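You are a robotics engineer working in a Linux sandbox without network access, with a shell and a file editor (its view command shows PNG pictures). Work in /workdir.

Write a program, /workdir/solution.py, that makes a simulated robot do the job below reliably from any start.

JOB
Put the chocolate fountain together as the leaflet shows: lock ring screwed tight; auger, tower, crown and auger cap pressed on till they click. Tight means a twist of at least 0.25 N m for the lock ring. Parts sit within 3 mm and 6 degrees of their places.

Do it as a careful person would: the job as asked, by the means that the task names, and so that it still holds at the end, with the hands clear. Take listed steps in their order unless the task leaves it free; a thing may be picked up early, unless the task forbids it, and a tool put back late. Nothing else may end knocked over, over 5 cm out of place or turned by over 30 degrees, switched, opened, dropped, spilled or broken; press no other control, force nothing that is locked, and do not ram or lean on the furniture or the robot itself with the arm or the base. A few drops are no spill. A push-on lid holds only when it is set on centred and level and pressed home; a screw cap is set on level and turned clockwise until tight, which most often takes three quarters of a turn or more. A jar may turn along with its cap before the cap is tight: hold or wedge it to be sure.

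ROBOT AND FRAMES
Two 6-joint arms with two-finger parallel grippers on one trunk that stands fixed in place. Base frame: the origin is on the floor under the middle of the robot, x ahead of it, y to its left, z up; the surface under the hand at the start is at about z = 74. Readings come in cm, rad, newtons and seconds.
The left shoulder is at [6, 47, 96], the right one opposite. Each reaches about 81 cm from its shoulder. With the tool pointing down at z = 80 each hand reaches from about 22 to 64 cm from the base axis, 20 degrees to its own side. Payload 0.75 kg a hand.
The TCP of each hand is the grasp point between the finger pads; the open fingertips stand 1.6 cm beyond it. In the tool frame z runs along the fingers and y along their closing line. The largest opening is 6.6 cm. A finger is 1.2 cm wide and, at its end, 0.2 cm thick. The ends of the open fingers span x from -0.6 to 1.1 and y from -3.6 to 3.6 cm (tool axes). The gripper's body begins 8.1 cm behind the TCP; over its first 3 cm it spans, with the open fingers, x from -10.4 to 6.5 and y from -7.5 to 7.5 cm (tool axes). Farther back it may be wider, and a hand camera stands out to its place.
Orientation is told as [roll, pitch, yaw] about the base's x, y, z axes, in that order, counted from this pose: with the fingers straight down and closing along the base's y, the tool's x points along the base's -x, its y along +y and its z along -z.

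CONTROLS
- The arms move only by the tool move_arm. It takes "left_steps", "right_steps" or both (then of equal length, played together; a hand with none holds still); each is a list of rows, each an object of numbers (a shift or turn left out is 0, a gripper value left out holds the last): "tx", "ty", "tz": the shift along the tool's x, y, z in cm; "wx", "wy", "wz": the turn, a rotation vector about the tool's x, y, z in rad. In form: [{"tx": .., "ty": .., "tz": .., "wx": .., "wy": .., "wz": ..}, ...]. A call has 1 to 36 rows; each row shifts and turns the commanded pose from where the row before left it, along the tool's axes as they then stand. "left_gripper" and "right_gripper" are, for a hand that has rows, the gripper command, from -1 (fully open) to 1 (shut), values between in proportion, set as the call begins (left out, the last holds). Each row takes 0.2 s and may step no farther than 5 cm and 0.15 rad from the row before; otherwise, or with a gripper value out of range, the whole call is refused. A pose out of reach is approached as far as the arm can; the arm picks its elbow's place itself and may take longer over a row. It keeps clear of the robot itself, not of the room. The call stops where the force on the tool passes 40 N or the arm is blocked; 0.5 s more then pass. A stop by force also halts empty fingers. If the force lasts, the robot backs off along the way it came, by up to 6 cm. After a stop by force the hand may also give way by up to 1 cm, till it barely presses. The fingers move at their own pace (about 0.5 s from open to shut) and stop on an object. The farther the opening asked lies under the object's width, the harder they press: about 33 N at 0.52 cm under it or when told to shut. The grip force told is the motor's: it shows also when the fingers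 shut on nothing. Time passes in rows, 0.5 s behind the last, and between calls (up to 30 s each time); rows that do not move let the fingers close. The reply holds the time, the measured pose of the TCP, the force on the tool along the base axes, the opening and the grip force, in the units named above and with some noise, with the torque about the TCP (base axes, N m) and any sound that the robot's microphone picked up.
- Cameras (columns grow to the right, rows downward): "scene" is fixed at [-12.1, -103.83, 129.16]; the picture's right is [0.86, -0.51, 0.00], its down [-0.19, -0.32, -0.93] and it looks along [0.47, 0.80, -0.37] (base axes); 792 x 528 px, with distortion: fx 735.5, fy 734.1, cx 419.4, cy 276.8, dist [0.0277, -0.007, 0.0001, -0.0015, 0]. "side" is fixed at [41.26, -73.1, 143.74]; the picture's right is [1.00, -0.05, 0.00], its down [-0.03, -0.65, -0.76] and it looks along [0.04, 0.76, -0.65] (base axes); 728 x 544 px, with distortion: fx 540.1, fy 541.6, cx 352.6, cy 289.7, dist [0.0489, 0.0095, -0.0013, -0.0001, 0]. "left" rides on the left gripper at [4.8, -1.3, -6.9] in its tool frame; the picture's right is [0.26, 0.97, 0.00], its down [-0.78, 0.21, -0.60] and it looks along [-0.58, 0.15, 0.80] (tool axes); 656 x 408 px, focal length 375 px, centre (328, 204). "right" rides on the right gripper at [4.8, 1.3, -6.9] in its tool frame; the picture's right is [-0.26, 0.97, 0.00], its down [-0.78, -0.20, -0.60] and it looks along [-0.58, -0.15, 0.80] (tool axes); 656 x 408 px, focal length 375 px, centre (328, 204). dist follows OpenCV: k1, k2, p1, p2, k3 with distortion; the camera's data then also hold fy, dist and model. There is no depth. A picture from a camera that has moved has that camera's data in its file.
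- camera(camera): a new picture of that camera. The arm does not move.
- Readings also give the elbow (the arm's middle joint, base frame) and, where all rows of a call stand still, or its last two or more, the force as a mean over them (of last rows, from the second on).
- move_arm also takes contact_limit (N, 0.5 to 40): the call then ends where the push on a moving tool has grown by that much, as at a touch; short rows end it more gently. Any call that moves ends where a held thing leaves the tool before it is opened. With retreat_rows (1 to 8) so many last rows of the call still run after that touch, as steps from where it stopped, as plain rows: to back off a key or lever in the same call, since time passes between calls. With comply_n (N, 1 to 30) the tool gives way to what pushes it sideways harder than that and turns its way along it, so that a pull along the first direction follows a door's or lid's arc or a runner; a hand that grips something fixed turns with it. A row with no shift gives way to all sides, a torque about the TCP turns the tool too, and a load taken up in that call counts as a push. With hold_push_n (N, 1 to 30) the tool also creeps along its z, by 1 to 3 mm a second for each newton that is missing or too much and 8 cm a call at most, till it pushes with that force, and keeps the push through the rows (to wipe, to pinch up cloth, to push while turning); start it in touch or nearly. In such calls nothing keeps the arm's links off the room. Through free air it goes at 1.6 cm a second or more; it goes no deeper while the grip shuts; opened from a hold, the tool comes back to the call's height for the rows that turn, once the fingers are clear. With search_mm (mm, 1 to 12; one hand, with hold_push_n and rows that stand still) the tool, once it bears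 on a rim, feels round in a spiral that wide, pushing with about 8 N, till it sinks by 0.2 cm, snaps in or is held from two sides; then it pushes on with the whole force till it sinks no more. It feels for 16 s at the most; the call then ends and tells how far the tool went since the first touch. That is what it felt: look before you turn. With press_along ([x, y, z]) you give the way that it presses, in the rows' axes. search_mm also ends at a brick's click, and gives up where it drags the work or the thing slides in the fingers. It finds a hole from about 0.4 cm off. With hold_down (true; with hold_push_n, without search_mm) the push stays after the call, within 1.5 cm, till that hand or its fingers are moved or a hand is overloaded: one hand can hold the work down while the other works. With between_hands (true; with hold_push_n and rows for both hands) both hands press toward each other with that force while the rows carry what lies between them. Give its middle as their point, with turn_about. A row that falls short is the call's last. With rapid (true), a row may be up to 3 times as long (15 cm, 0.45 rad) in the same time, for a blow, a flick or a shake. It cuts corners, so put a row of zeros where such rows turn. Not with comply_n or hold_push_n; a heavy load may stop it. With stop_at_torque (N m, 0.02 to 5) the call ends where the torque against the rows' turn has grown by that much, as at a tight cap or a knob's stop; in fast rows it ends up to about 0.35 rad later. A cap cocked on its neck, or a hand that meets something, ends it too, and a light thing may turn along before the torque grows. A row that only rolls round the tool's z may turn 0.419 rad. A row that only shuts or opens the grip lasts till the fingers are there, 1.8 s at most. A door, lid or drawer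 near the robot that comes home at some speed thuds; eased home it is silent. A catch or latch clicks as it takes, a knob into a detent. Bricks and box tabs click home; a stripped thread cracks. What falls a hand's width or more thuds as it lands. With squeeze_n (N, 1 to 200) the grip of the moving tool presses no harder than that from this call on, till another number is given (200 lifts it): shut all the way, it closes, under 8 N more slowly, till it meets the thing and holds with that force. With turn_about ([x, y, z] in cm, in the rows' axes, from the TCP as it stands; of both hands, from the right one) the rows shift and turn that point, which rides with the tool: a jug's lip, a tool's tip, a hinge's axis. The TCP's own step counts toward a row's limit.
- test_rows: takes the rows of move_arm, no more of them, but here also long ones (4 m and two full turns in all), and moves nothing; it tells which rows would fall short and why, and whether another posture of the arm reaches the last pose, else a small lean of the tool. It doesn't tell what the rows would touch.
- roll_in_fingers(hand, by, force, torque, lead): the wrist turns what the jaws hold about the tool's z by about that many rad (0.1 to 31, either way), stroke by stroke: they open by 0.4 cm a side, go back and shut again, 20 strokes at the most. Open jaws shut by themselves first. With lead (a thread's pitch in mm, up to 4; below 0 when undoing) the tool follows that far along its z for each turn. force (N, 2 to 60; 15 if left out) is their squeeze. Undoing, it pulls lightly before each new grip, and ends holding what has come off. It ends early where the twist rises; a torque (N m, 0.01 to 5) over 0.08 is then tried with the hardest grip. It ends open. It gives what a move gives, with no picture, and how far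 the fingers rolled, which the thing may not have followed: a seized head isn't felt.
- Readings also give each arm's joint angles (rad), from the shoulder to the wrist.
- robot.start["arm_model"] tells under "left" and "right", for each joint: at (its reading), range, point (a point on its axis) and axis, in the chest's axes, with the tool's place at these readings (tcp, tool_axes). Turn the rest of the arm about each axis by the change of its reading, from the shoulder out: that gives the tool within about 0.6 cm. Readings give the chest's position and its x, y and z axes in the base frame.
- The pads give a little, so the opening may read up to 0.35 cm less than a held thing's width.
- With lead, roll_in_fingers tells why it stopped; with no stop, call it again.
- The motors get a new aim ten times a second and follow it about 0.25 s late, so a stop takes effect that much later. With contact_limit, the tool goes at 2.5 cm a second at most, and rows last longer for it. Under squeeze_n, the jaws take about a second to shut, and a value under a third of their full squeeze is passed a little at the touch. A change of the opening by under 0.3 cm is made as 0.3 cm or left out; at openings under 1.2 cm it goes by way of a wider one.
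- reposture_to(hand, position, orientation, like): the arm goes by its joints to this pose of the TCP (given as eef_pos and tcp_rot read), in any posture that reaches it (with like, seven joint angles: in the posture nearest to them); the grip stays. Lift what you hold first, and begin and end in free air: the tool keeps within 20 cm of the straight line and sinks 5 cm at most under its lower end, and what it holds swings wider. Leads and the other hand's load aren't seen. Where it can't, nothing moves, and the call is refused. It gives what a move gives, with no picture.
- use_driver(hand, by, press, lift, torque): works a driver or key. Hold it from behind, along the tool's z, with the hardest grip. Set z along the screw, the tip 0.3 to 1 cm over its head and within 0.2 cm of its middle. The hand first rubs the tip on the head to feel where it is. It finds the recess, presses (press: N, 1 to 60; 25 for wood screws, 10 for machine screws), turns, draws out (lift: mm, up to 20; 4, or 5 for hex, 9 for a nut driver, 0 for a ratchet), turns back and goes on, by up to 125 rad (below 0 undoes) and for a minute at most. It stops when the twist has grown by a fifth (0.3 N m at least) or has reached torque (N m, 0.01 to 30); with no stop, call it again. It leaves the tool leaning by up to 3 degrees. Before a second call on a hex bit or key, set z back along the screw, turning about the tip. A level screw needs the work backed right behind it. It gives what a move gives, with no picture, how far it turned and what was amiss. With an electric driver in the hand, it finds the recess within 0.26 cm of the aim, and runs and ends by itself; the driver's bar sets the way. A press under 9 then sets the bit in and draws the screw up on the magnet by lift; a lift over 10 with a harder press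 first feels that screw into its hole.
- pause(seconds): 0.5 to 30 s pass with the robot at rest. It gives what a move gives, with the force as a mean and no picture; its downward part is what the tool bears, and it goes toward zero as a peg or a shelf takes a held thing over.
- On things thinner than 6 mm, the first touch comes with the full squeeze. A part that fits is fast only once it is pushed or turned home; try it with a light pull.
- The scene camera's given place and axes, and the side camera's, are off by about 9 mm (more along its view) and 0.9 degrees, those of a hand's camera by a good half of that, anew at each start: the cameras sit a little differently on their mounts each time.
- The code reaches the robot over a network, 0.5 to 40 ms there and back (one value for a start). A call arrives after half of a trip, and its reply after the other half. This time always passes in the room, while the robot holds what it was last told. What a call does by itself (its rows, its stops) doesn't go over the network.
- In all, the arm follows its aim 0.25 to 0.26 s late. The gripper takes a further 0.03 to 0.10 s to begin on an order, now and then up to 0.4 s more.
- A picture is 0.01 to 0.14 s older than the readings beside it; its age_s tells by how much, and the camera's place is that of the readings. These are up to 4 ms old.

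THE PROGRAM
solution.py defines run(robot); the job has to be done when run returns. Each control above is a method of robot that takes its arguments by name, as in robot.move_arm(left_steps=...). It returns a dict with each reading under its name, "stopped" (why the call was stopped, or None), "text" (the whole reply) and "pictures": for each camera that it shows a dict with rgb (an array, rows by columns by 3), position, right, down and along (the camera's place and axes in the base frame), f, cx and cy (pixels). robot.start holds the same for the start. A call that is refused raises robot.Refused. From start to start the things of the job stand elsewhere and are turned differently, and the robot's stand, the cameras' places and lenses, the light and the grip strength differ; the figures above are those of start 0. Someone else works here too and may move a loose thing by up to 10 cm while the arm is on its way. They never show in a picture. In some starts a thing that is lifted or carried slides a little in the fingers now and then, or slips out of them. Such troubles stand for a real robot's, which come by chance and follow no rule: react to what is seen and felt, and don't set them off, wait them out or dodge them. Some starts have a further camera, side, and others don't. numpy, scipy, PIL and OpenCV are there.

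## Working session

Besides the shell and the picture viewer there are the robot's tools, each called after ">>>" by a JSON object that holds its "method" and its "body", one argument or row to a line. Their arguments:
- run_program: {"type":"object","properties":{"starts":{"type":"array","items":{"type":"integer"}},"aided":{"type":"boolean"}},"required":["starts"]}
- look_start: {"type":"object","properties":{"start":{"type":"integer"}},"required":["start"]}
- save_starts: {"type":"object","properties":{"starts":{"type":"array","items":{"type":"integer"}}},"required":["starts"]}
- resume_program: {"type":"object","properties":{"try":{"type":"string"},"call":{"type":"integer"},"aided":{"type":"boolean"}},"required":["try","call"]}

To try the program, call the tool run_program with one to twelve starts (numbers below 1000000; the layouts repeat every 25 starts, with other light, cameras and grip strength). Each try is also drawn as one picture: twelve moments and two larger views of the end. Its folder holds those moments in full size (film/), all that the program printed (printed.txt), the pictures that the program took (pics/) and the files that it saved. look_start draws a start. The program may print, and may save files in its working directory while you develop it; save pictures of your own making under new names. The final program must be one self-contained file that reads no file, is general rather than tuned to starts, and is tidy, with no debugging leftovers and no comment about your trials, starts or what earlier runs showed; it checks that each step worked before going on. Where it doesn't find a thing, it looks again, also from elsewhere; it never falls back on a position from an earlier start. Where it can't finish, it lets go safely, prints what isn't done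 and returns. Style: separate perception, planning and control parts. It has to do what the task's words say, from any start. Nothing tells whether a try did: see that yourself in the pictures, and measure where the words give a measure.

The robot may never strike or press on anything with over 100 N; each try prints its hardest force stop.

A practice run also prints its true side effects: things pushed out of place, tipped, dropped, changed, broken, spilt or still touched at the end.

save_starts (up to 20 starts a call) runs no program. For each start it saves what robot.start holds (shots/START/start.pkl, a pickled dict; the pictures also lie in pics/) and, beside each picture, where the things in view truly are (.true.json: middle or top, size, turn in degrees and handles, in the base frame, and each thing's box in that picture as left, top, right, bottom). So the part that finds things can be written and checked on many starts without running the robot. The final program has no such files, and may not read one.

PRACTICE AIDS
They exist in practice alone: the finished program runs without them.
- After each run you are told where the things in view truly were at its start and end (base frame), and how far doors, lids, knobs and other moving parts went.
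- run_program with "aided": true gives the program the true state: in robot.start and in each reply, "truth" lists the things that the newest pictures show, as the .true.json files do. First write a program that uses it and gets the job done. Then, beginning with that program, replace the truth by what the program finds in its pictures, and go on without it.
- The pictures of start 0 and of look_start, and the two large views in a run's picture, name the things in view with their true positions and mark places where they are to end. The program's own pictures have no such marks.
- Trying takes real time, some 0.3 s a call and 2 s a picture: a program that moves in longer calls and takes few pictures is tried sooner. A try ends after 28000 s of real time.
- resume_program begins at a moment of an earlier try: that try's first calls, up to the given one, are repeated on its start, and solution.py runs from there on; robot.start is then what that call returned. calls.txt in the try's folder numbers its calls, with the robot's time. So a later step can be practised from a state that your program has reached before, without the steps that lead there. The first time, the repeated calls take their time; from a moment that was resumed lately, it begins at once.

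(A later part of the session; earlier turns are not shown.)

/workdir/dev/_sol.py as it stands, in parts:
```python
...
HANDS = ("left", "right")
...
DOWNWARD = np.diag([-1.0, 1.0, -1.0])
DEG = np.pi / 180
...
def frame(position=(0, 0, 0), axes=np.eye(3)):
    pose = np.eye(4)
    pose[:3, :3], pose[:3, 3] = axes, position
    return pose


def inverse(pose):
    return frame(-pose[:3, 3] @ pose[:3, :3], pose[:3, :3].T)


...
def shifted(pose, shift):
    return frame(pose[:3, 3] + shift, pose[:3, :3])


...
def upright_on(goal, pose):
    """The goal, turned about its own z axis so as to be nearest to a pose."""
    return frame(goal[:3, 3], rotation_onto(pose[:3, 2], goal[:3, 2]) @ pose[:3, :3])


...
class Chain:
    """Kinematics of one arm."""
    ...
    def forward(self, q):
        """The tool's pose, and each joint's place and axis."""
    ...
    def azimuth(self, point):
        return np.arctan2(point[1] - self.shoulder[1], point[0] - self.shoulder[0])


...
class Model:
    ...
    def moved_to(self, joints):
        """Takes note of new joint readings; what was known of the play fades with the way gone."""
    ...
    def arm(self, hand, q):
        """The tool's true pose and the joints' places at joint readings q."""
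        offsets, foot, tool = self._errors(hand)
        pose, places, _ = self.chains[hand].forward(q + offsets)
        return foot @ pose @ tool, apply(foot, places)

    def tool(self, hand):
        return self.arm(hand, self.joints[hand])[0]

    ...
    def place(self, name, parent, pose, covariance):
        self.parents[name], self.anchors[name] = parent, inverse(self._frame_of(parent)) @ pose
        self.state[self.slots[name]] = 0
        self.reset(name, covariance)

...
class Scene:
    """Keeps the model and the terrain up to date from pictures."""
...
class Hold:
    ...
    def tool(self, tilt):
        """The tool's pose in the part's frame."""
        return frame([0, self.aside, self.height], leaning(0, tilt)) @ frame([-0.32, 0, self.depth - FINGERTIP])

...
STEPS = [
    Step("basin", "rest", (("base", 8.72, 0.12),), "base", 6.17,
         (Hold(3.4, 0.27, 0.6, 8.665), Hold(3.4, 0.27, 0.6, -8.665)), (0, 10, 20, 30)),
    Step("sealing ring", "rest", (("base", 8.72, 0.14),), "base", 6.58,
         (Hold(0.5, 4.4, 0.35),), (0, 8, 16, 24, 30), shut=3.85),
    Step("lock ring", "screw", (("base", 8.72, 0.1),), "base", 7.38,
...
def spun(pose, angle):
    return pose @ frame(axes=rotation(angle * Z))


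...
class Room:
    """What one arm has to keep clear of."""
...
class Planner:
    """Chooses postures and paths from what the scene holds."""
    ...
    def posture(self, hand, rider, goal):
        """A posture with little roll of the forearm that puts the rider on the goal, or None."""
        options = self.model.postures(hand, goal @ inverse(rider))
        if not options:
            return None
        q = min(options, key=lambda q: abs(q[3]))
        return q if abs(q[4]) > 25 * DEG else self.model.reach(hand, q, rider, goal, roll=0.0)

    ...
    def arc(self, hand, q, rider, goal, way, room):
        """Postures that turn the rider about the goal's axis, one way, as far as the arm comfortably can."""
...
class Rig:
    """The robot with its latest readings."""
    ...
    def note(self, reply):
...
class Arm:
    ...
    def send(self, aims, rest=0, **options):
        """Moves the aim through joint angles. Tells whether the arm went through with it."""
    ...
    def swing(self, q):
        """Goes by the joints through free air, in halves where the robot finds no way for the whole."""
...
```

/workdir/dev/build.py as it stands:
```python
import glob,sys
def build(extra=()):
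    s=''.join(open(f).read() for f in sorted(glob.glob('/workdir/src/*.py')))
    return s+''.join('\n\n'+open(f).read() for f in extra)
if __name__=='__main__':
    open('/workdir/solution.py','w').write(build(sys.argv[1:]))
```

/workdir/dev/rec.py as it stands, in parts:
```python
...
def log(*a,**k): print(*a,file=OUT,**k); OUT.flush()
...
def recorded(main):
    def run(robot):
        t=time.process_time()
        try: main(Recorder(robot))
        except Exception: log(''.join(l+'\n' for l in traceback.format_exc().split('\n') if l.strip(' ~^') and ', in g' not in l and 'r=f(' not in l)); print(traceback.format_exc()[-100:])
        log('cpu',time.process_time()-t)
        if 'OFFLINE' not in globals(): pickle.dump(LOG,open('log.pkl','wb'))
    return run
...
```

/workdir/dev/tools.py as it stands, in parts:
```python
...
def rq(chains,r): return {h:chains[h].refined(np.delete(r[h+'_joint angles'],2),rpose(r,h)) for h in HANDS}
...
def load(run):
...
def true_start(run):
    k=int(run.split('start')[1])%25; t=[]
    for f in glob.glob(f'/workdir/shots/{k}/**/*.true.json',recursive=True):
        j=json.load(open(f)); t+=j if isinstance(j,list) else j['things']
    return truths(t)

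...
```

View /workdir/dev/v.png

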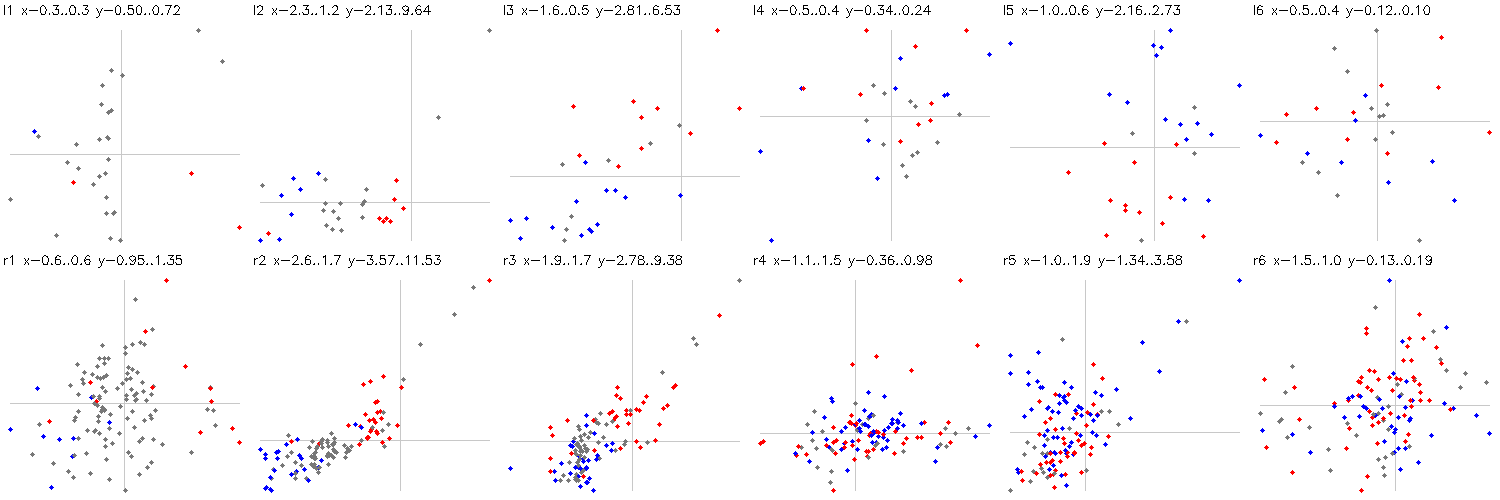

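```bash
cd /workdir/dev; cat > x4.py <<'E'
def main(robot):
    rig=Rig(robot); arm=rig.arms['right']; D=np.degrees
    q=np.radians([52,32,76,4,28,-5.]); arm.swing(q+.05); arm.swing(q)
    def show(tag): log(tag,D(arm.q-q))
    show('start')
    for i in range(6): arm.send([],rest=1); show('zero')
    for i in range(2): rig.note(robot.pause(seconds=1)); show('pause')
    for i in range(2): arm.send([],rest=5); show('zero5')
    def repo(aim):
        pose=arm.chain.forward(aim)[0]; ang=Rotation.from_matrix(pose[:3,:3]@DOWNWARD).as_euler('xyz')
        rig.note(robot.reposture_to(hand='right',position=pose[:3,3].tolist(),orientation=ang.tolist(),like=np.insert(aim,2,0).tolist())); arm.aim=pose
    for tag,go in (('repo',repo),('move',lambda a: arm.send([a]))):
        repo(q-.03)
        for k in [0,1,2,3,4,5,6,7,8,7,6,5,4,3,2,1,0,-1,-2]:
            aim=q+k*.2*DEG; go(aim); log(tag,k,'lag',D(aim-arm.q))
run=recorded(main)
E
python build.py rec.py x4.py
```

```text
(no output)
```

>>> {"method": "run_program", "body": {
  "starts": [0]
}}

```text
start 0: the program ran to its end; ended at 43 s after 52 calls; force stops 0; side effects: none; picture: runs/020_start0/film.png
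truly, at the start (base frame, cm): fountain base middle [46.5, 5.0, 79.0], turned -90.0 degrees; fountain basin middle [39.7, 26.5, 76.0], turned -85.0 degrees; sealing ring middle [65.2, 22.1, 74.4], turned 129.0 degrees; large tier middle [36.8, -15.9, 75.8], turned 98.0 degrees; medium tier middle [52.9, -12.1, 75.5], turned -83.0 degrees; small tier middle [33.9, -33.1, 75.3], turned -45.0 degrees; lock ring middle [47.6, 48.0, 74.7], turned -170.0 degrees; auger middle [61.3, 36.9, 82.8], turned 74.0 degrees; fountain tower middle [46.5, -34.2, 76.2], turned -166.0 degrees; fountain crown middle [65.4, -32.5, 75.3], turned -178.0 degrees; auger cap middle [53.7, 20.4, 74.9], turned 37.0 degrees; auger block middle [61.3, 36.9, 74.9], turned -106.0 degrees
truly, at the end (base frame, cm): fountain base middle [46.5, 5.0, 79.0], turned -90.0 degrees; fountain basin middle [39.7, 26.5, 76.0], turned -85.0 degrees; sealing ring middle [65.2, 22.1, 74.4], turned 129.0 degrees; large tier middle [36.8, -15.9, 75.8], turned 98.0 degrees; medium tier middle [52.9, -12.1, 75.5], turned -83.0 degrees; small tier middle [33.9, -33.1, 75.3], turned -45.0 degrees; lock ring middle [47.6, 48.0, 74.7], turned -170.0 degrees; auger middle [61.3, 36.9, 82.8], turned 74.0 degrees; fountain tower middle [46.5, -34.2, 76.2], turned -166.0 degrees; fountain crown middle [65.4, -32.5, 75.3], turned -178.0 degrees; auger cap middle [53.7, 20.4, 74.9], turned 37.0 degrees; fountain leaflet middle [73.8, -5.9, 87.3], turned -85.0 degrees; auger block middle [61.3, 36.9, 74.9], turned -106.0 degrees
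```

```bash
cd /workdir/runs; grep -v "^  #" 020_start0/log.txt | tr -s ' '; grep "^  #" 020_start0/log.txt | sed -n '14,16p;36,37p' | cut -c1-60
```

```text
start [-0.23 0.20 0.13 -0.29 0.15 0.13]
zero [-0.20 0.19 0.15 -0.59 0.07 0.13]
zero [-0.20 0.19 0.15 -0.59 0.07 0.13]
zero [-0.20 0.19 0.15 -0.59 0.07 0.13]
zero [-0.20 0.19 0.15 -0.59 0.07 0.13]
zero [-0.20 0.19 0.15 -0.59 0.07 0.13]
zero [-0.20 0.19 0.15 -0.59 0.07 0.13]
pause [-0.20 0.19 0.15 -0.59 0.07 0.13]
pause [-0.20 0.19 0.15 -0.59 0.07 0.13]
zero5 [-0.20 0.19 0.15 -0.59 0.07 0.13]
zero5 [-0.20 0.19 0.15 -0.59 0.07 0.13]
repo 0 lag [ 0.09 -0.56 0.09 0.49 -0.23 -0.03]
repo 1 lag [ 0.28 -0.56 -0.30 0.04 0.05 0.25]
repo 2 lag [ 0.31 -0.45 -0.24 0.17 0.09 0.01]
repo 3 lag [ 0.28 -0.50 -0.17 0.52 -0.12 -0.48]
repo 4 lag [ 0.40 -0.52 -0.19 -0.34 0.11 0.25]
repo 5 lag [ 0.31 -0.56 -0.09 0.02 -0.11 0.37]
repo 6 lag [ 0.33 -0.54 -0.29 0.10 0.11 0.40]
repo 7 lag [ 0.28 -0.48 -0.28 0.25 0.20 0.18]
repo 8 lag [ 0.22 -0.46 -0.20 0.52 -0.01 -0.23]
repo 7 lag [ 0.04 -0.75 -0.31 0.33 -0.55 -0.43]
repo 6 lag [-0.12 -0.88 -0.64 0.16 -0.30 -0.46]
repo 5 lag [-0.33 -1.13 -0.72 0.06 -0.25 -0.39]
repo 4 lag [-0.24 -1.34 -0.90 -0.27 -0.48 0.10]
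repo 3 lag [-0.41 -1.46 -0.89 0.20 -0.45 -0.25]
repo 2 lag [-0.27 -1.66 -0.99 -0.03 -0.13 -0.23]
repo 1 lag [-0.37 -1.87 -0.82 0.10 -0.46 -0.43]
repo 0 lag [-0.38 -2.08 -0.86 0.02 -0.71 -0.20]
repo -1 lag [-0.43 -2.02 -0.98 0.46 -0.24 -0.47]
repo -2 lag [-0.37 -2.24 -0.71 0.22 -0.61 -0.62]
move 0 lag [ 0.26 -0.32 -0.19 0.79 -0.18 0.04]
move 1 lag [ 0.41 -0.34 -0.30 -0.30 -0.07 0.35]
move 2 lag [ 0.41 -0.34 -0.61 -0.09 0.27 0.49]
move 3 lag [ 0.33 -0.26 -0.68 0.08 0.25 0.12]
move 4 lag [ 0.34 -0.48 -0.46 -0.02 -0.35 -0.06]
move 5 lag [ 0.30 -0.48 -0.26 0.07 0.05 0.15]
move 6 lag [ 0.23 -0.56 -0.19 0.35 -0.30 -0.08]
move 7 lag [ 0.30 -0.53 -0.15 0.56 0.01 -0.12]
move 8 lag [ 0.35 -0.40 -0.40 0.08 0.18 0.14]
move 7 lag [ 0.10 -0.67 -0.59 0.53 -0.19 -0.46]
move 6 lag [-0.05 -0.84 -0.86 0.42 0.16 -0.43]
move 5 lag [-0.24 -1.03 -1.03 0.44 -0.20 -0.61]
move 4 lag [-0.42 -1.20 -1.16 0.28 -0.29 -0.51]
move 3 lag [-0.40 -1.39 -1.02 -0.02 -0.46 -0.14]
move 2 lag [-0.52 -1.57 -1.27 0.63 0.37 -0.60]
move 1 lag [-0.52 -1.84 -1.31 0.42 -0.04 -0.64]
move 0 lag [-0.32 -2.01 -1.06 -0.50 -0.25 0.17]
move -1 lag [-0.49 -2.04 -1.29 0.27 0.19 -0.55]
move -2 lag [-0.43 -2.18 -1.04 -0.06 -0.28 -0.24]
cpu 0.16637293300000006
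  #14 t=14.9 repo r0 (44.61 3.18 94.06) F(1 1 2) T0.09 w 6.6
  #15 t=15.6 repo r0 (44.37 3.07 93.43) F(-1 -0 2) T0.09 w 6
  #16 t=16.3 repo r0 (44.14 3.11 93.19) F(1 -1 2) T0.09 w 6.
  #36 t=31.0 move r1 (44.14 2.98 93.09) F(0 -0 3) T0.01 w 6.
  #37 t=31.7 move r1 (43.77 3.03 92.71) F(2 2 3) T0.04 w 6.6
```

```bash
cd /workdir/dev; python - <<'E'
from tools import *
L=load('020_start0'); ch={h:Chain(h,L[0][2]) for h in HANDS}; D=np.degrees
for i in list(range(14,22))+list(range(34,42)):
    n,k,r=L[i]; raw=np.delete(r['right_joint angles'],2); q=rq(ch,r)['right']
    print(n[:4],'raw',D(raw),'refined-raw',D(q-raw),r['right_joint angles'][3:6] if i<16 else '')
E
```

```text
repo raw [51.91 32.49 75.97  3.61 28.07 -5.21] refined-raw [-0.    0.07 -0.06 -0.1   0.15  0.25] [1.326, 0.063, 0.49]
repo raw [51.91 32.72 76.6   4.18 28.07 -5.1 ] refined-raw [ 0.01  0.05 -0.1  -0.02  0.07  0.05] [1.337, 0.073, 0.49]
repo raw [52.08 32.77 76.72  4.3  28.3  -4.7 ] refined-raw [ 0.01  0.08 -0.07 -0.07  0.01  0.09] 
repo raw [52.31 33.12 76.78  4.3  28.82 -4.18] refined-raw [ 0.01 -0.02 -0.01 -0.21 -0.1   0.26] 
repo raw [52.43 33.29 77.01  5.1  28.82 -4.53] refined-raw [-0.03  0.04 -0.01  0.04 -0.12  0.08] 
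repo raw [52.71 33.58 77.12  4.98 29.22 -4.53] refined-raw [-0.02 -0.02 -0.03 -0.01 -0.11  0.16] 
repo raw [52.88 33.69 77.52  5.1  29.22 -4.18] refined-raw [-0.01  0.05 -0.04  0.   -0.13 -0.02] 
repo raw [53.11 33.92 77.69  5.1  29.22 -3.9 ] refined-raw [ 0.01 -0.04 -0.01  0.05 -0.03  0.11] 
move raw [51.68 32.31 76.2   3.21 28.3  -5.1 ] refined-raw [ 0.06  0.01 -0.02 -0.   -0.13  0.06] 
move raw [51.8  32.49 76.49  4.41 28.3  -5.1 ] refined-raw [-0.01  0.05  0.01  0.08 -0.04 -0.05] 
move raw [52.02 32.72 77.01  4.53 28.19 -5.1 ] refined-raw [-0.04  0.03  0.   -0.04 -0.06  0.01] 
move raw [52.31 32.89 77.29  4.53 28.42 -4.58] refined-raw [-0.04 -0.03 -0.01 -0.01 -0.06  0.06] 
move raw [52.43 33.29 77.29  4.93 29.22 -4.3 ] refined-raw [ 0.04 -0.01 -0.03 -0.11 -0.07  0.16] 
move raw [52.71 33.52 77.29  4.98 28.99 -4.3 ] refined-raw [-0.02 -0.04 -0.03 -0.06 -0.04  0.14] 
move raw [53.   33.8  77.41  4.7  29.62 -3.61] refined-raw [-0.03 -0.04 -0.02  0.16 -0.12 -0.11] 
move raw [53.11 33.92 77.52  4.93 29.51 -3.61] refined-raw [-0.02  0.01  0.03 -0.08 -0.12  0.13] 
```

```bash
cd /workdir/dev; cat p1.py; cat > p2.py <<'E'
from tools import *
for k in range(15):
    st=pickle.load(open(f'/workdir/shots/{k}/start.pkl','rb')); ch={h:Chain(h,st) for h in HANDS}; sc=Scene(ch); m=sc.model; m.moved_to(rq(ch,st)); T=true_start(f'start{k}')
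    sc.terrain.heights[:]=0; sc.terrain.heights[sc.terrain.cells[...,0]>66]=25
    m.place('base',None,frame(T['base'][:3,3]),np.zeros((6,6))); m.place('basin','base',shifted(m.pose('base'),Z*6.17),np.zeros((6,6)))
    P=Planner(sc); step=STEPS[2]; out=f"{k} base{T['base'][:2,3].round()} ring{T.get('lock ring',frame())[:2,3].round()}"
    for h in HANDS:
        room=Room(sc,h); out+=' '+h[0]+':'
        for tilt in step.tilts:
            rider=inverse(step.holds[0].tool(tilt*DEG)); goal=shifted(m.pose('base'),Z*7.7); best=0
            qs=[(P.posture(h,rider,spun(goal,ch[h].azimuth(goal[:3,3])+a*DEG)),a) for a in (0,)]
            for q,a in qs:
                if q is None: continue
                g=upright_on(goal,m.arm(h,q)[0]@rider); best=max(best,7*sum(len(P.arc(h,q,rider,g,w,room)) for w in (1,-1)))
            out+=f' {best:3d}'
    print(out)
E
python p2.py
```

```text
from tools import *
# planner on the true layouts, with a made-up terrain
def scene_of(k):
    st=pickle.load(open(f'/workdir/shots/{k}/start.pkl','rb')); rig=Rig(type('R',(),{'start':st})()); sc=rig.scene
    for n,p in true_start(f'start{k}').items(): sc.model.place(n,None,p,np.eye(6)*1e-4)
    x,y=np.moveaxis(sc.terrain.cells,2,0); sc.terrain.heights=np.where((y>63.5)|(x>89)|((x>64)&(y>-26)&(y<14)),50.,np.where((abs(x-43.5)<11)&(y<-44.5)&(y>-57),6.,0.))
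    return rig
if __name__=='__main__':
  for k in map(int,sys.argv[1:]):
    rig=scene_of(k); m=rig.model; P=Planner(rig.scene); b=m.pose('base')[:3,3]; print('start',k,'base',b[:2],'%.0f %.0f'%tuple(norm((b-c.shoulder)[:2]) for c in rig.chains.values()))
    for step in STEPS:
        t=time.time(); W=P.transfers(step)
        if W: w=W[0]; print('  %-12s %5.1f %s t=%3.0f h=%.1f'%(step.name,w.cost,w.hand[0],np.degrees(w.tilt),w.hold.height),np.degrees(w.approach).round(),np.degrees(w.arrival).round(),len(W),'%.1fs'%(time.time()-t))
        else: print('  NONE',step.name,m.pose(step.name)[:3,3])
        m.place(step.name,'base',frame([*b[:2],m.pose(step.host)[2,3]+step.seat]),np.eye(6)*1e-4)
0 base[46.  5.] ring[48. 48.] l: 336 196 182 168 168 168 r:   0   0   0  56  84  98
1 base[35.  4.] ring[73. 31.] l: 336 336 336 266 238  14 r: 336 196 182 168 168 168
2 base[51.  6.] ring[52. 30.] l:   0  84 126 140 140 140 r:   0   0   0   0   0  56
3 base[46.  9.] ring[59. 24.] l: 336 336 238 210 196  14 r:   0   0   0   0  14  56
4 base[38.  6.] ring[63.  8.] l: 336 336 308 252 224  14 r:   0  42 112 140 140 140
5 base[38. 12.] ring[31. 53.] l: 336 336 336 336  14  28 r:   0   0   0   0  56  70
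6 base[47.  7.] ring[52. 24.] l: 336 238 196 182 182 182 r:   0   0   0   0  56  70
7 base[42.  6.] ring[35. 41.] l: 336 336 238 210 196  14 r:   0   0  56  98 112 112
8 base[52.  6.] ring[38. 10.] l:   0   0 112 126 140 140 r:   0   0   0   0   0  28
9 base[37.  7.] ring[70. 30.] l: 336 336 336 266 252  14 r:   0   0  98 126 126 126
10 base[35.  8.] ring[54.  4.] l: 336 336 336 322 266  14 r:   0   0 112 126 126 140
11 base[53.  1.] ring[51. 26.] l:   0   0   0  56  84  98 r:   0   0   0  28  70  84
12 base[44. 14.] ring[59.  7.] l: 336 336 336 280 252  14 r:   0   0   0   0   0   0
13 base[42.  6.] ring[71. 33.] l: 336 336 238 210 210  14 r:   0   0  56  98 112 112
14 base[41.  6.] ring[53. 23.] l: 336 336 266 224 210  14 r:   0   0  70  98 112 126
```

```bash
cd /workdir; wc -l src/*.py dev/*.py; cat src/1_base.py
```

```text
   360 src/1_base.py
   675 src/2_perception.py
   284 src/3_planning.py
   186 src/4_control.py
   206 src/5_job.py
  1711 dev/_sol.py
    16 dev/a1.py
    37 dev/a2.py
    18 dev/a3.py
    23 dev/a4.py
     7 dev/a5.py
     6 dev/build.py
    67 dev/bundle.py
    11 dev/colstat.py
    12 dev/data.py
    17 dev/e1.py
    34 dev/e2.py
    34 dev/e3.py
    16 dev/e4.py
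    25 dev/e5.py
    76 dev/fingerfit.py
    14 dev/kin1.py
    51 dev/kin2.py
    86 dev/kit.py
     7 dev/ov2.py
    33 dev/ov3.py
     9 dev/overview.py
    15 dev/p1.py
    16 dev/p2.py
     8 dev/pics.py
    83 dev/rec.py
    15 dev/replay.py
     9 dev/resume.py
    15 dev/s1.py
    14 dev/sheet.py
    12 dev/t1.py
    11 dev/t2.py
    16 dev/t3.py
    20 dev/t4.py
     7 dev/t5.py
    92 dev/tools.py
   145 dev/vis.py
    11 dev/x1.py
     2 dev/x2.py
    15 dev/x3.py
    16 dev/x4.py
  4543 total
"""Puts the chocolate fountain together with two arms.

Perception  fits the parts' outlines to the hand cameras' pictures. One Kalman filter holds
            the parts' poses and the errors of both arms, which it learns along the way.
Planning    picks grasps, viewpoints and paths that are in reach and clear of everything.
Control     moves the soft arms joint by joint against their friction, and presses.
Job         goes through the leaflet's steps and checks each before it begins the next.

Lengths are in cm, angles in rad, and poses are 4 x 4 matrices in the base frame.
"""
import heapq
import itertools
from dataclasses import dataclass

import cv2
import numpy as np
from scipy.ndimage import distance_transform_edt, grey_closing, grey_opening
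from scipy.spatial import cKDTree
from scipy.spatial.transform import Rotation

TABLE = 74.0
HANDS = ("left", "right")
SIDE = {"left": 1.0, "right": -1.0}
OTHER = {"left": "right", "right": "left"}
X, Y, Z = np.eye(3)
DOWNWARD = np.diag([-1.0, 1.0, -1.0])
DEG = np.pi / 180


class Setback(Exception):
    """A step went wrong in a way that a fresh attempt may mend."""


# ======================================================================================
# Geometry
# ======================================================================================

def norm(v):
    return float(np.linalg.norm(v))


def unit(v):
    return np.asarray(v, float) / np.linalg.norm(v, axis=-1, keepdims=True)


def skew(v):
    return np.array([[0, -v[2], v[1]], [v[2], 0, -v[0]], [-v[1], v[0], 0]])


def rotation(vector):
    return cv2.Rodrigues(np.asarray(vector, float))[0]


def rotation_vector(matrix):
    return Rotation.from_matrix(matrix).as_rotvec()


def rotation_onto(a, b):
    """The smallest rotation that takes direction a to direction b."""
    axis = skew(a) @ b
    if norm(axis) < 1e-9:
        return np.eye(3) if a @ b > 0 else rotation(np.pi * unit(skew(a) @ [0.6, 0.8, 0.1]))
    return rotation(unit(axis) * np.arctan2(norm(axis), a @ b))


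def frame(position=(0, 0, 0), axes=np.eye(3)):
    pose = np.eye(4)
    pose[:3, :3], pose[:3, 3] = axes, position
    return pose


def inverse(pose):
    return frame(-pose[:3, 3] @ pose[:3, :3], pose[:3, :3].T)


def apply(pose, points):
    return np.asarray(points) @ pose[:3, :3].T + pose[:3, 3]


def shifted(pose, shift):
    return frame(pose[:3, 3] + shift, pose[:3, :3])


def nudged(pose, change):
    """The pose shifted by change[:3] and turned about its own origin by change[3:]."""
    return frame(pose[:3, 3] + change[:3], rotation(change[3:]) @ pose[:3, :3])


def difference(pose, other):
    """The change that takes other to pose."""
    return np.r_[pose[:3, 3] - other[:3, 3], rotation_vector(pose[:3, :3] @ other[:3, :3].T)]


def upright_on(goal, pose):
    """The goal, turned about its own z axis so as to be nearest to a pose."""
    return frame(goal[:3, 3], rotation_onto(pose[:3, 2], goal[:3, 2]) @ pose[:3, :3])


def leaning(azimuth, tilt):
    """Tool axes that lean from straight down toward an azimuth, the hand camera underneath."""
    return rotation(azimuth * Z) @ rotation(-tilt * Y) @ DOWNWARD


def circles(outline, count):
    """Points on the circles that (radius, height) pairs sweep about the z axis."""
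    angle = np.arange(count) * 2 * np.pi / count
    return np.array([(r * np.cos(a), r * np.sin(a), z) for r, z in outline for a in angle])


# ======================================================================================
# The parts
# ======================================================================================

class Shape:
    """A turned part. Its outline runs clockwise as (radius, height, shows as a crease)."""

    CELL = 0.1
    PHASES = (0.0,)

    def __init__(self, colour, outline, bulk=0.0):
        outline = np.array(outline, float)
        self.colour, self.bulk = colour, bulk
        self.corners, self.creases = outline[:, :2], outline[:, 2] > 0
        self.sides = np.roll(self.corners, -1, 0) - self.corners
        self.normals = unit(self.sides[:, ::-1] * [-1, 1])
        self.radius, self.height = self.corners.max(0)
        self.middle = Z * self.height / 2
        self.size = np.hypot(self.radius, self.height / 2)
        skin = np.array([corner + side * u for corner, side in zip(self.corners, self.sides)
                         for u in np.arange(0, 1, 1.5 / max(norm(side), 1.5))])
        self.surface = circles(skin + [bulk, 0], int(6 + 2 * self.radius))
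        areas = np.cumsum(np.linalg.norm(self.sides, axis=1) * (self.corners[:, 0] + self.sides[:, 0] / 2))
        side, u = np.divmod(np.interp(np.arange(0.5, 80) / 80, np.r_[0, areas / areas[-1]], range(len(areas) + 1)), 1)
        side, angle = side.astype(int), np.arange(80) * 2.4
        r, z = (self.corners[side] + u[:, None] * self.sides[side] - 0.12 * self.normals[side]).T
        self.inside = np.c_[r * np.cos(angle), r * np.sin(angle), z]
        self.hull = circles(cv2.convexHull(self.corners.astype(np.float32))[:, 0] + [bulk, 0], 16)
        solid = np.ones((450, 220), np.uint8)
        cv2.fillPoly(solid, [np.round((self.corners + [0, 12]) / self.CELL).astype(np.int32)], 0)
        self.distances = distance_transform_edt(solid) * self.CELL - bulk

    def distance(self, points):
        """Distance from points in the part's frame to the part."""
        column = np.minimum(np.hypot(points[:, 0], points[:, 1]) / self.CELL + 0.5, 219)
        row = np.clip((points[:, 2] + 12) / self.CELL + 0.5, 0, 449)
        return self.distances[row.astype(int), column.astype(int)]

    def contour(self, eye, spacing):
        """Points and tangents of the silhouettes and creases that face an eye."""
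        reach, azimuth = np.hypot(eye[0], eye[1]) + 1e-9, np.arctan2(eye[1], eye[0])
        rows = []
        for i, (r, z) in enumerate(self.corners):
            before, after = self.normals[i - 1], self.normals[i]
            if r > 0:
                angle = np.linspace(0, 2 * np.pi, max(20, int(2 * np.pi * r / spacing)), endpoint=False)
                first, second = (n[0] * (reach * np.cos(angle) - r) + n[1] * (eye[2] - z) > 0
                                 for n in (before, after))
                convex = before[0] * after[1] < before[1] * after[0]
                keep = ((first != second) & convex) | (first & second & self.creases[i])
                rows += [(r, z, a, 0, 0, 1) for a in angle[keep]]
            grazing = (after[0] * r - after[1] * (eye[2] - z)) / (max(after[0], 1e-9) * reach)
            if after[0] > 0.05 and abs(grazing) < 1:
                count = int(norm(self.sides[i]) / spacing)
                rows += [(*(self.corners[i] + self.sides[i] * (k + 0.5) / count),
                          sign * np.arccos(grazing), after[1], -after[0], 0)
                         for k in range(count) for sign in (1, -1)]
        r, z, angle, outward, upward, around = np.array(rows).reshape(-1, 6).T
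        cos, sin = np.cos(angle + azimuth), np.sin(angle + azimuth)
        return (np.c_[r * cos, r * sin, z],
                np.c_[outward * cos - around * sin, outward * sin + around * cos, upward])

    def hides(self, points, eye, skip):
        """Whether the part lies between each point and the eye, all in its frame."""
        length = np.linalg.norm(eye - points, axis=1, keepdims=True)
        ray = (eye - points) / length
        nr, nz = self.normals.T
        level = (self.normals * self.corners).sum(1)
        start, rate = level - nz * points[:, 2:], -nz * ray[:, 2:]
        a = nr ** 2 * (ray[:, :2] ** 2).sum(1)[:, None] - rate ** 2
        b = nr ** 2 * (ray[:, :2] * points[:, :2]).sum(1)[:, None] - start * rate
        c = nr ** 2 * (points[:, :2] ** 2).sum(1)[:, None] - start ** 2
        root = np.sqrt(np.maximum(b * b - a * c, 0))
        hidden = np.zeros(len(points), bool)
        for sign in (1, -1):
            t = (sign * root - b) / np.where(abs(a) < 1e-12, 1e-12, a)
            r = np.hypot(points[:, :1] + t * ray[:, :1], points[:, 1:2] + t * ray[:, 1:2])
            z = points[:, 2:] + t * ray[:, 2:]
            along = ((r - self.corners[:, 0]) * self.sides[:, 0]
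                     + (z - self.corners[:, 1]) * self.sides[:, 1]) / (self.sides ** 2).sum(1)
            hidden |= ((t > skip) & (t < length) & (along >= 0) & (along <= 1)
                       & (abs(nr * r + nz * z - level) < 1e-4)).any(1)
        return hidden


class Auger(Shape):
    """A shaft with a right-handed flight. How it is turned about its axis is tried out at each sight."""

    PHASES = np.arange(6) * np.pi / 3
    SHAFT, RIM, PITCH, THICKNESS, SPAN = 0.42, 0.95, 1.755, 0.12, (1.8, 14.1)

    def contour(self, eye, spacing):
        points, tangents = super().contour(eye, spacing)
        slope = self.PITCH / (2 * np.pi)
        angle = np.arange(*np.divide(self.SPAN, slope), 1.5 * spacing / self.RIM)
        outward = np.c_[np.cos(angle), np.sin(angle), 0 * angle]
        rim, onward = self.RIM * outward + slope * angle[:, None] * Z, np.cross(Z, outward) * self.RIM + slope * Z
        upper = (((eye - rim) * outward).sum(1) > 0) != (((eye - rim) * np.cross(outward, onward)).sum(1) > 0)
        rim[:, 2] += self.THICKNESS * (upper - 0.5)
        aside = abs(rim @ unit(np.cross(Z, eye) + 1e-9)) > self.SHAFT + 0.05
        return np.vstack([points, rim[aside]]), np.vstack([tangents, unit(onward[aside])])

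    def hides(self, points, eye, skip):
        path = points[:, None] + unit(eye - points)[:, None] * np.arange(0.25, 3.5, 0.2)[:, None]
        turns = np.floor(path[..., 2] / self.PITCH - np.unwrap(np.arctan2(path[..., 1], path[..., 0])) / (2 * np.pi))
        within = ((np.hypot(path[..., 0], path[..., 1]) < self.RIM)
                  & (path[..., 2] > self.SPAN[0]) & (path[..., 2] < self.SPAN[1]))
        crossing = (turns[:, 1:] != turns[:, :-1]) & within[:, 1:] & within[:, :-1]
        return super().hides(points, eye, skip) | crossing.any(1)


def tier(bore, collar, height, dome):
    return Shape("steel", [(bore, dome[0][1] - 0.25, 1), (bore, height, 1), (collar, height, 1),
                           (collar, dome[0][1], 1), *[(r, z, 0) for r, z in dome[1:]],
                           (dome[0][0], 0, 1), (dome[0][0] - 0.3, 0, 0)])


SHAPES = {
    "base": Shape("maroon", [(0, 8.7, 0), (0.5, 8.7, 0), (0.5, 9.89, 1), (0.62, 10, 0), (0.97, 10, 1),
                             (1.07, 9.88, 1), (1.07, 8.72, 1), (1.42, 8.72, 0), (1.48, 8.59, 0),
                             (1.48, 6.17, 1), (5.38, 6.17, 1), (5.38, 5.85, 0), (6.45, 5.53, 0),
                             (6.84, 5.07, 0), (6.98, 4.17, 0), (7.4, 0.52, 0), (7.25, 0, 0), (0, 0, 0)]),
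    "basin": Shape("steel", [(1.57, 0, 1), (1.57, 0.41, 1), (5.5, 0.41, 1), (8.53, 2.6, 1),
                             (8.53, 4, 1), (8.8, 4, 1), (8.8, 2.39, 1), (5.52, 0, 1)]),
    "large tier": tier(2.14, 2.51, 3.5, [(6.81, 2.37), (3.3, 2.24), (4.2, 2.0), (5.3, 1.6), (6.2, 0.92)]),
    "medium tier": tier(1.82, 2.19, 3.1, [(5.36, 1.97), (2.8, 1.88), (3.4, 1.7), (4.2, 1.34), (4.92, 0.75)]),
    "small tier": tier(1.5, 1.86, 2.7, [(4.02, 1.6), (2.25, 1.53), (2.7, 1.37), (3.25, 1.06), (3.72, 0.6)]),
    "tower": Shape("steel", [(1.13, 0, 1), (1.13, 13.5, 1), (1.45, 13.46, 1), (1.45, 10.83, 1),
                             (1.76, 10.82, 1), (1.76, 7.54, 1), (2.08, 7.53, 1), (2.08, 4.06, 1),
                             (2.42, 4.05, 1), (2.42, 0, 1)]),
    "crown": Shape("gold", [(1.52, 0, 1), (1.52, 0.96, 0), (1.14, 0.96, 1), (1.14, 1.32, 1), (2.44, 1.82, 1),
                            (2.44, 2.6, 1), (2.68, 2.6, 1), (2.68, 1.7, 1), (1.8, 1.15, 1), (1.8, 0, 1)]),
    "lock ring": Shape("black", [(1.53, 0, 1), (1.53, 1.4, 1), (2.46, 1.4, 1), (2.46, 0, 1)]),
    "sealing ring": Shape("red", [(1.6, 0, 1), (1.6, 0.8, 1), (2.27, 0.8, 1), (2.27, 0, 1)]),
    "auger cap": Shape("black", [(0, 1.8, 0), (0.99, 1.8, 0), (1.15, 1.69, 0), (1.21, 1.55, 0),
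                                 (1.21, 0, 1), (0, 0, 0)]),
    "block": Shape("gold", [(0, 1.8, 0), (3, 1.8, 0), (3, 0, 0), (0, 0, 0)], bulk=1.2),
    "auger": Auger("steel", [(0, 16.6, 0), (0.28, 16.6, 0), (0.38, 16.5, 0), (0.38, 14.3, 0), (0.42, 14, 0),
                             (0.42, 1.8, 0), (0.45, 1.4, 0), (0.45, 0.06, 0), (0.39, 0, 0), (0, 0, 0)], bulk=0.55),
}


# ======================================================================================
# The robot's build
# ======================================================================================

FOCAL, CENTRE, PICTURE = 375.1, np.array([327.5, 203.5]), (408, 656)
OPENING = 6.6
FINGERTIP = 1.6
FINGER_EDGES = np.array([[(-1.94, 0.485, -3.27), (-0.16, -0.012, 1.59)],
                         [(-0.16, -0.01, 1.59), (0.8, -0.015, 1.59)],
                         [(0.805, 0.206, 1.59), (1.583, 1.887, -2.27)]])
FINGER = np.array([[(-0.16, 0, 1.6), (0.8, 0, 1.6), (0.8, 0.2, 1.6), (-0.16, 0.2, 1.6)],
                   [(-2.6, 0.6, -5), (3.2, 0.6, -5), (2.9, 3.0, -5), (-2.0, 3.0, -5)]])


def slab(x, y, z):
    return np.array([[(x[0], y[0], level), (x[1], y[0], level), (x[1], y[1], level), (x[0], y[1], level)]
                     for level in z], float)


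GRIPPER = [slab((-2.6, 3.0), (-6.3, 6.3), (-5, -8)), slab((-2.8, 2.8), (-7.5, 7.5), (-8, -11.3)),
           slab((4.0, 6.5), (-2.6, 2.6), (-6.2, -9.5)), slab((-11, -6), (-2.6, 2.6), (-9.5, -13.6)),
           slab((-6, 3.2), (-3, 3), (-11.3, -14.5)), slab((-3, 3), (-3.2, 3.2), (-14.5, -22))]


def fingers(width):
    return [FINGER * [1, side, 1] + side * Y * width / 2 for side in (1, -1)]


def shell(solid, spacing):
    """Points that cover a solid given as two facing quadrilaterals."""
    def steps(a, b):
        return np.linspace(0, 1, int(norm(a - b) / spacing) + 2)
    points = []
    for u in steps(solid[0, 0], solid[1, 0]):
        a, b, c, d = solid[0] + u * (solid[1] - solid[0])
        points += [a + v * (b - a) + w * (d - a + v * (a - b + c - d))
                   for v in steps(a, b) for w in steps(a, d) if {u, v, w} & {0, 1}]
    return np.array(points)


GRIPPER_POINTS = np.vstack([shell(solid, 2.6) for solid in GRIPPER])
FINGER_POINTS = shell(FINGER, 1.3)


def nominal_mount(hand):
    """The hand camera's pose in the tool's frame, as drawn."""
    along = unit([-0.577, 0.1528 * SIDE[hand], 0.8023])
    right = unit([0.256 * SIDE[hand], 0.9667, 0])
    return frame([4.8, -1.3 * SIDE[hand], -6.9], np.array([right, np.cross(along, right), along]).T)


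class Chain:
    """Kinematics of one arm."""

    UPPER_ARM, FOREARM, HAND = np.array([5.955, 0, 30.0]), 30.0, 19.97
    LOW = np.array([-3.054, -1.815, 0.22, -3.054, -1.83, -3.054])
    HIGH = np.array([3.054, 1.22, 3.1, 3.054, 2.19, 3.054])
    FLANGE = rotation(np.pi / 2 * Y)

    def __init__(self, hand, start):
        self.side = SIDE[hand]
        self.shoulder = np.add(start["chest position"], start["arm_model"][hand]["point"][1])

    def forward(self, q):
        """The tool's pose, and each joint's place and axis."""
        waist = rotation(-self.side * q[0] * Z)
        elbow = self.shoulder + waist @ rotation(q[1] * Y) @ self.UPPER_ARM
        forearm = waist @ rotation((q[1] + q[2] - np.pi / 2) * Y) @ rotation(-self.side * q[3] * X)
        wrist = elbow + forearm[:, 0] * self.FOREARM
        hand = forearm @ rotation(q[4] * Y) @ rotation(-self.side * q[5] * X)
        places = np.array([self.shoulder, self.shoulder, elbow, elbow, wrist, wrist])
        axes = np.array([-self.side * Z, waist[:, 1], waist[:, 1], -self.side * forearm[:, 0],
                         forearm[:, 1], -self.side * hand[:, 0]])
        return frame(wrist + hand[:, 0] * self.HAND, hand @ self.FLANGE), places, axes

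    def jacobian(self, q, point=None):
        pose, places, axes = self.forward(q)
        point = pose[:3, 3] if point is None else point
        return np.vstack([np.cross(axes, point - places).T, axes.T])

    def solutions(self, pose):
        """The joint angles that give a pose, for either way of bending the wrist."""
        wrist = pose[:3, 3] - pose[:3, 2] * self.HAND - self.shoulder
        upper, offset = norm(self.UPPER_ARM), np.arctan2(self.UPPER_ARM[0], self.UPPER_ARM[2])
        cos = (wrist @ wrist - upper ** 2 - self.FOREARM ** 2) / (2 * upper * self.FOREARM)
        if abs(cos) > 1:
            return []
        azimuth, bend = np.arctan2(wrist[1], wrist[0]), np.arccos(cos)
        lift = (np.pi / 2 - np.arctan2(wrist[2], norm(wrist[:2])) - offset
                - np.arctan2(self.FOREARM * np.sin(bend), upper + self.FOREARM * cos))
        forearm = rotation(azimuth * Z) @ rotation((lift + bend + offset - np.pi / 2) * Y)
        m = forearm.T @ pose[:3, :3] @ self.FLANGE.T
        return [np.array([-self.side * azimuth, lift, bend + offset,
                          -self.side * np.arctan2(s * m[1, 0], -s * m[2, 0]),
                          s * np.arccos(np.clip(m[0, 0], -1, 1)),
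                          -self.side * np.arctan2(s * m[0, 1], s * m[0, 2])]) for s in (1, -1)]

    def refined(self, q, pose):
        """Rounded joint readings, made to agree with the finer reading of the tool's pose."""
        scale = np.array([1, 1, 1, 20, 20, 20])
        for _ in range(2):
            jacobian = self.jacobian(q) * scale[:, None]
            error = difference(pose, self.forward(q)[0]) * scale
            q = q + np.linalg.solve(jacobian.T @ jacobian + np.eye(6), jacobian.T @ error)
        return q

    def azimuth(self, point):
        return np.arctan2(point[1] - self.shoulder[1], point[0] - self.shoulder[0])
```

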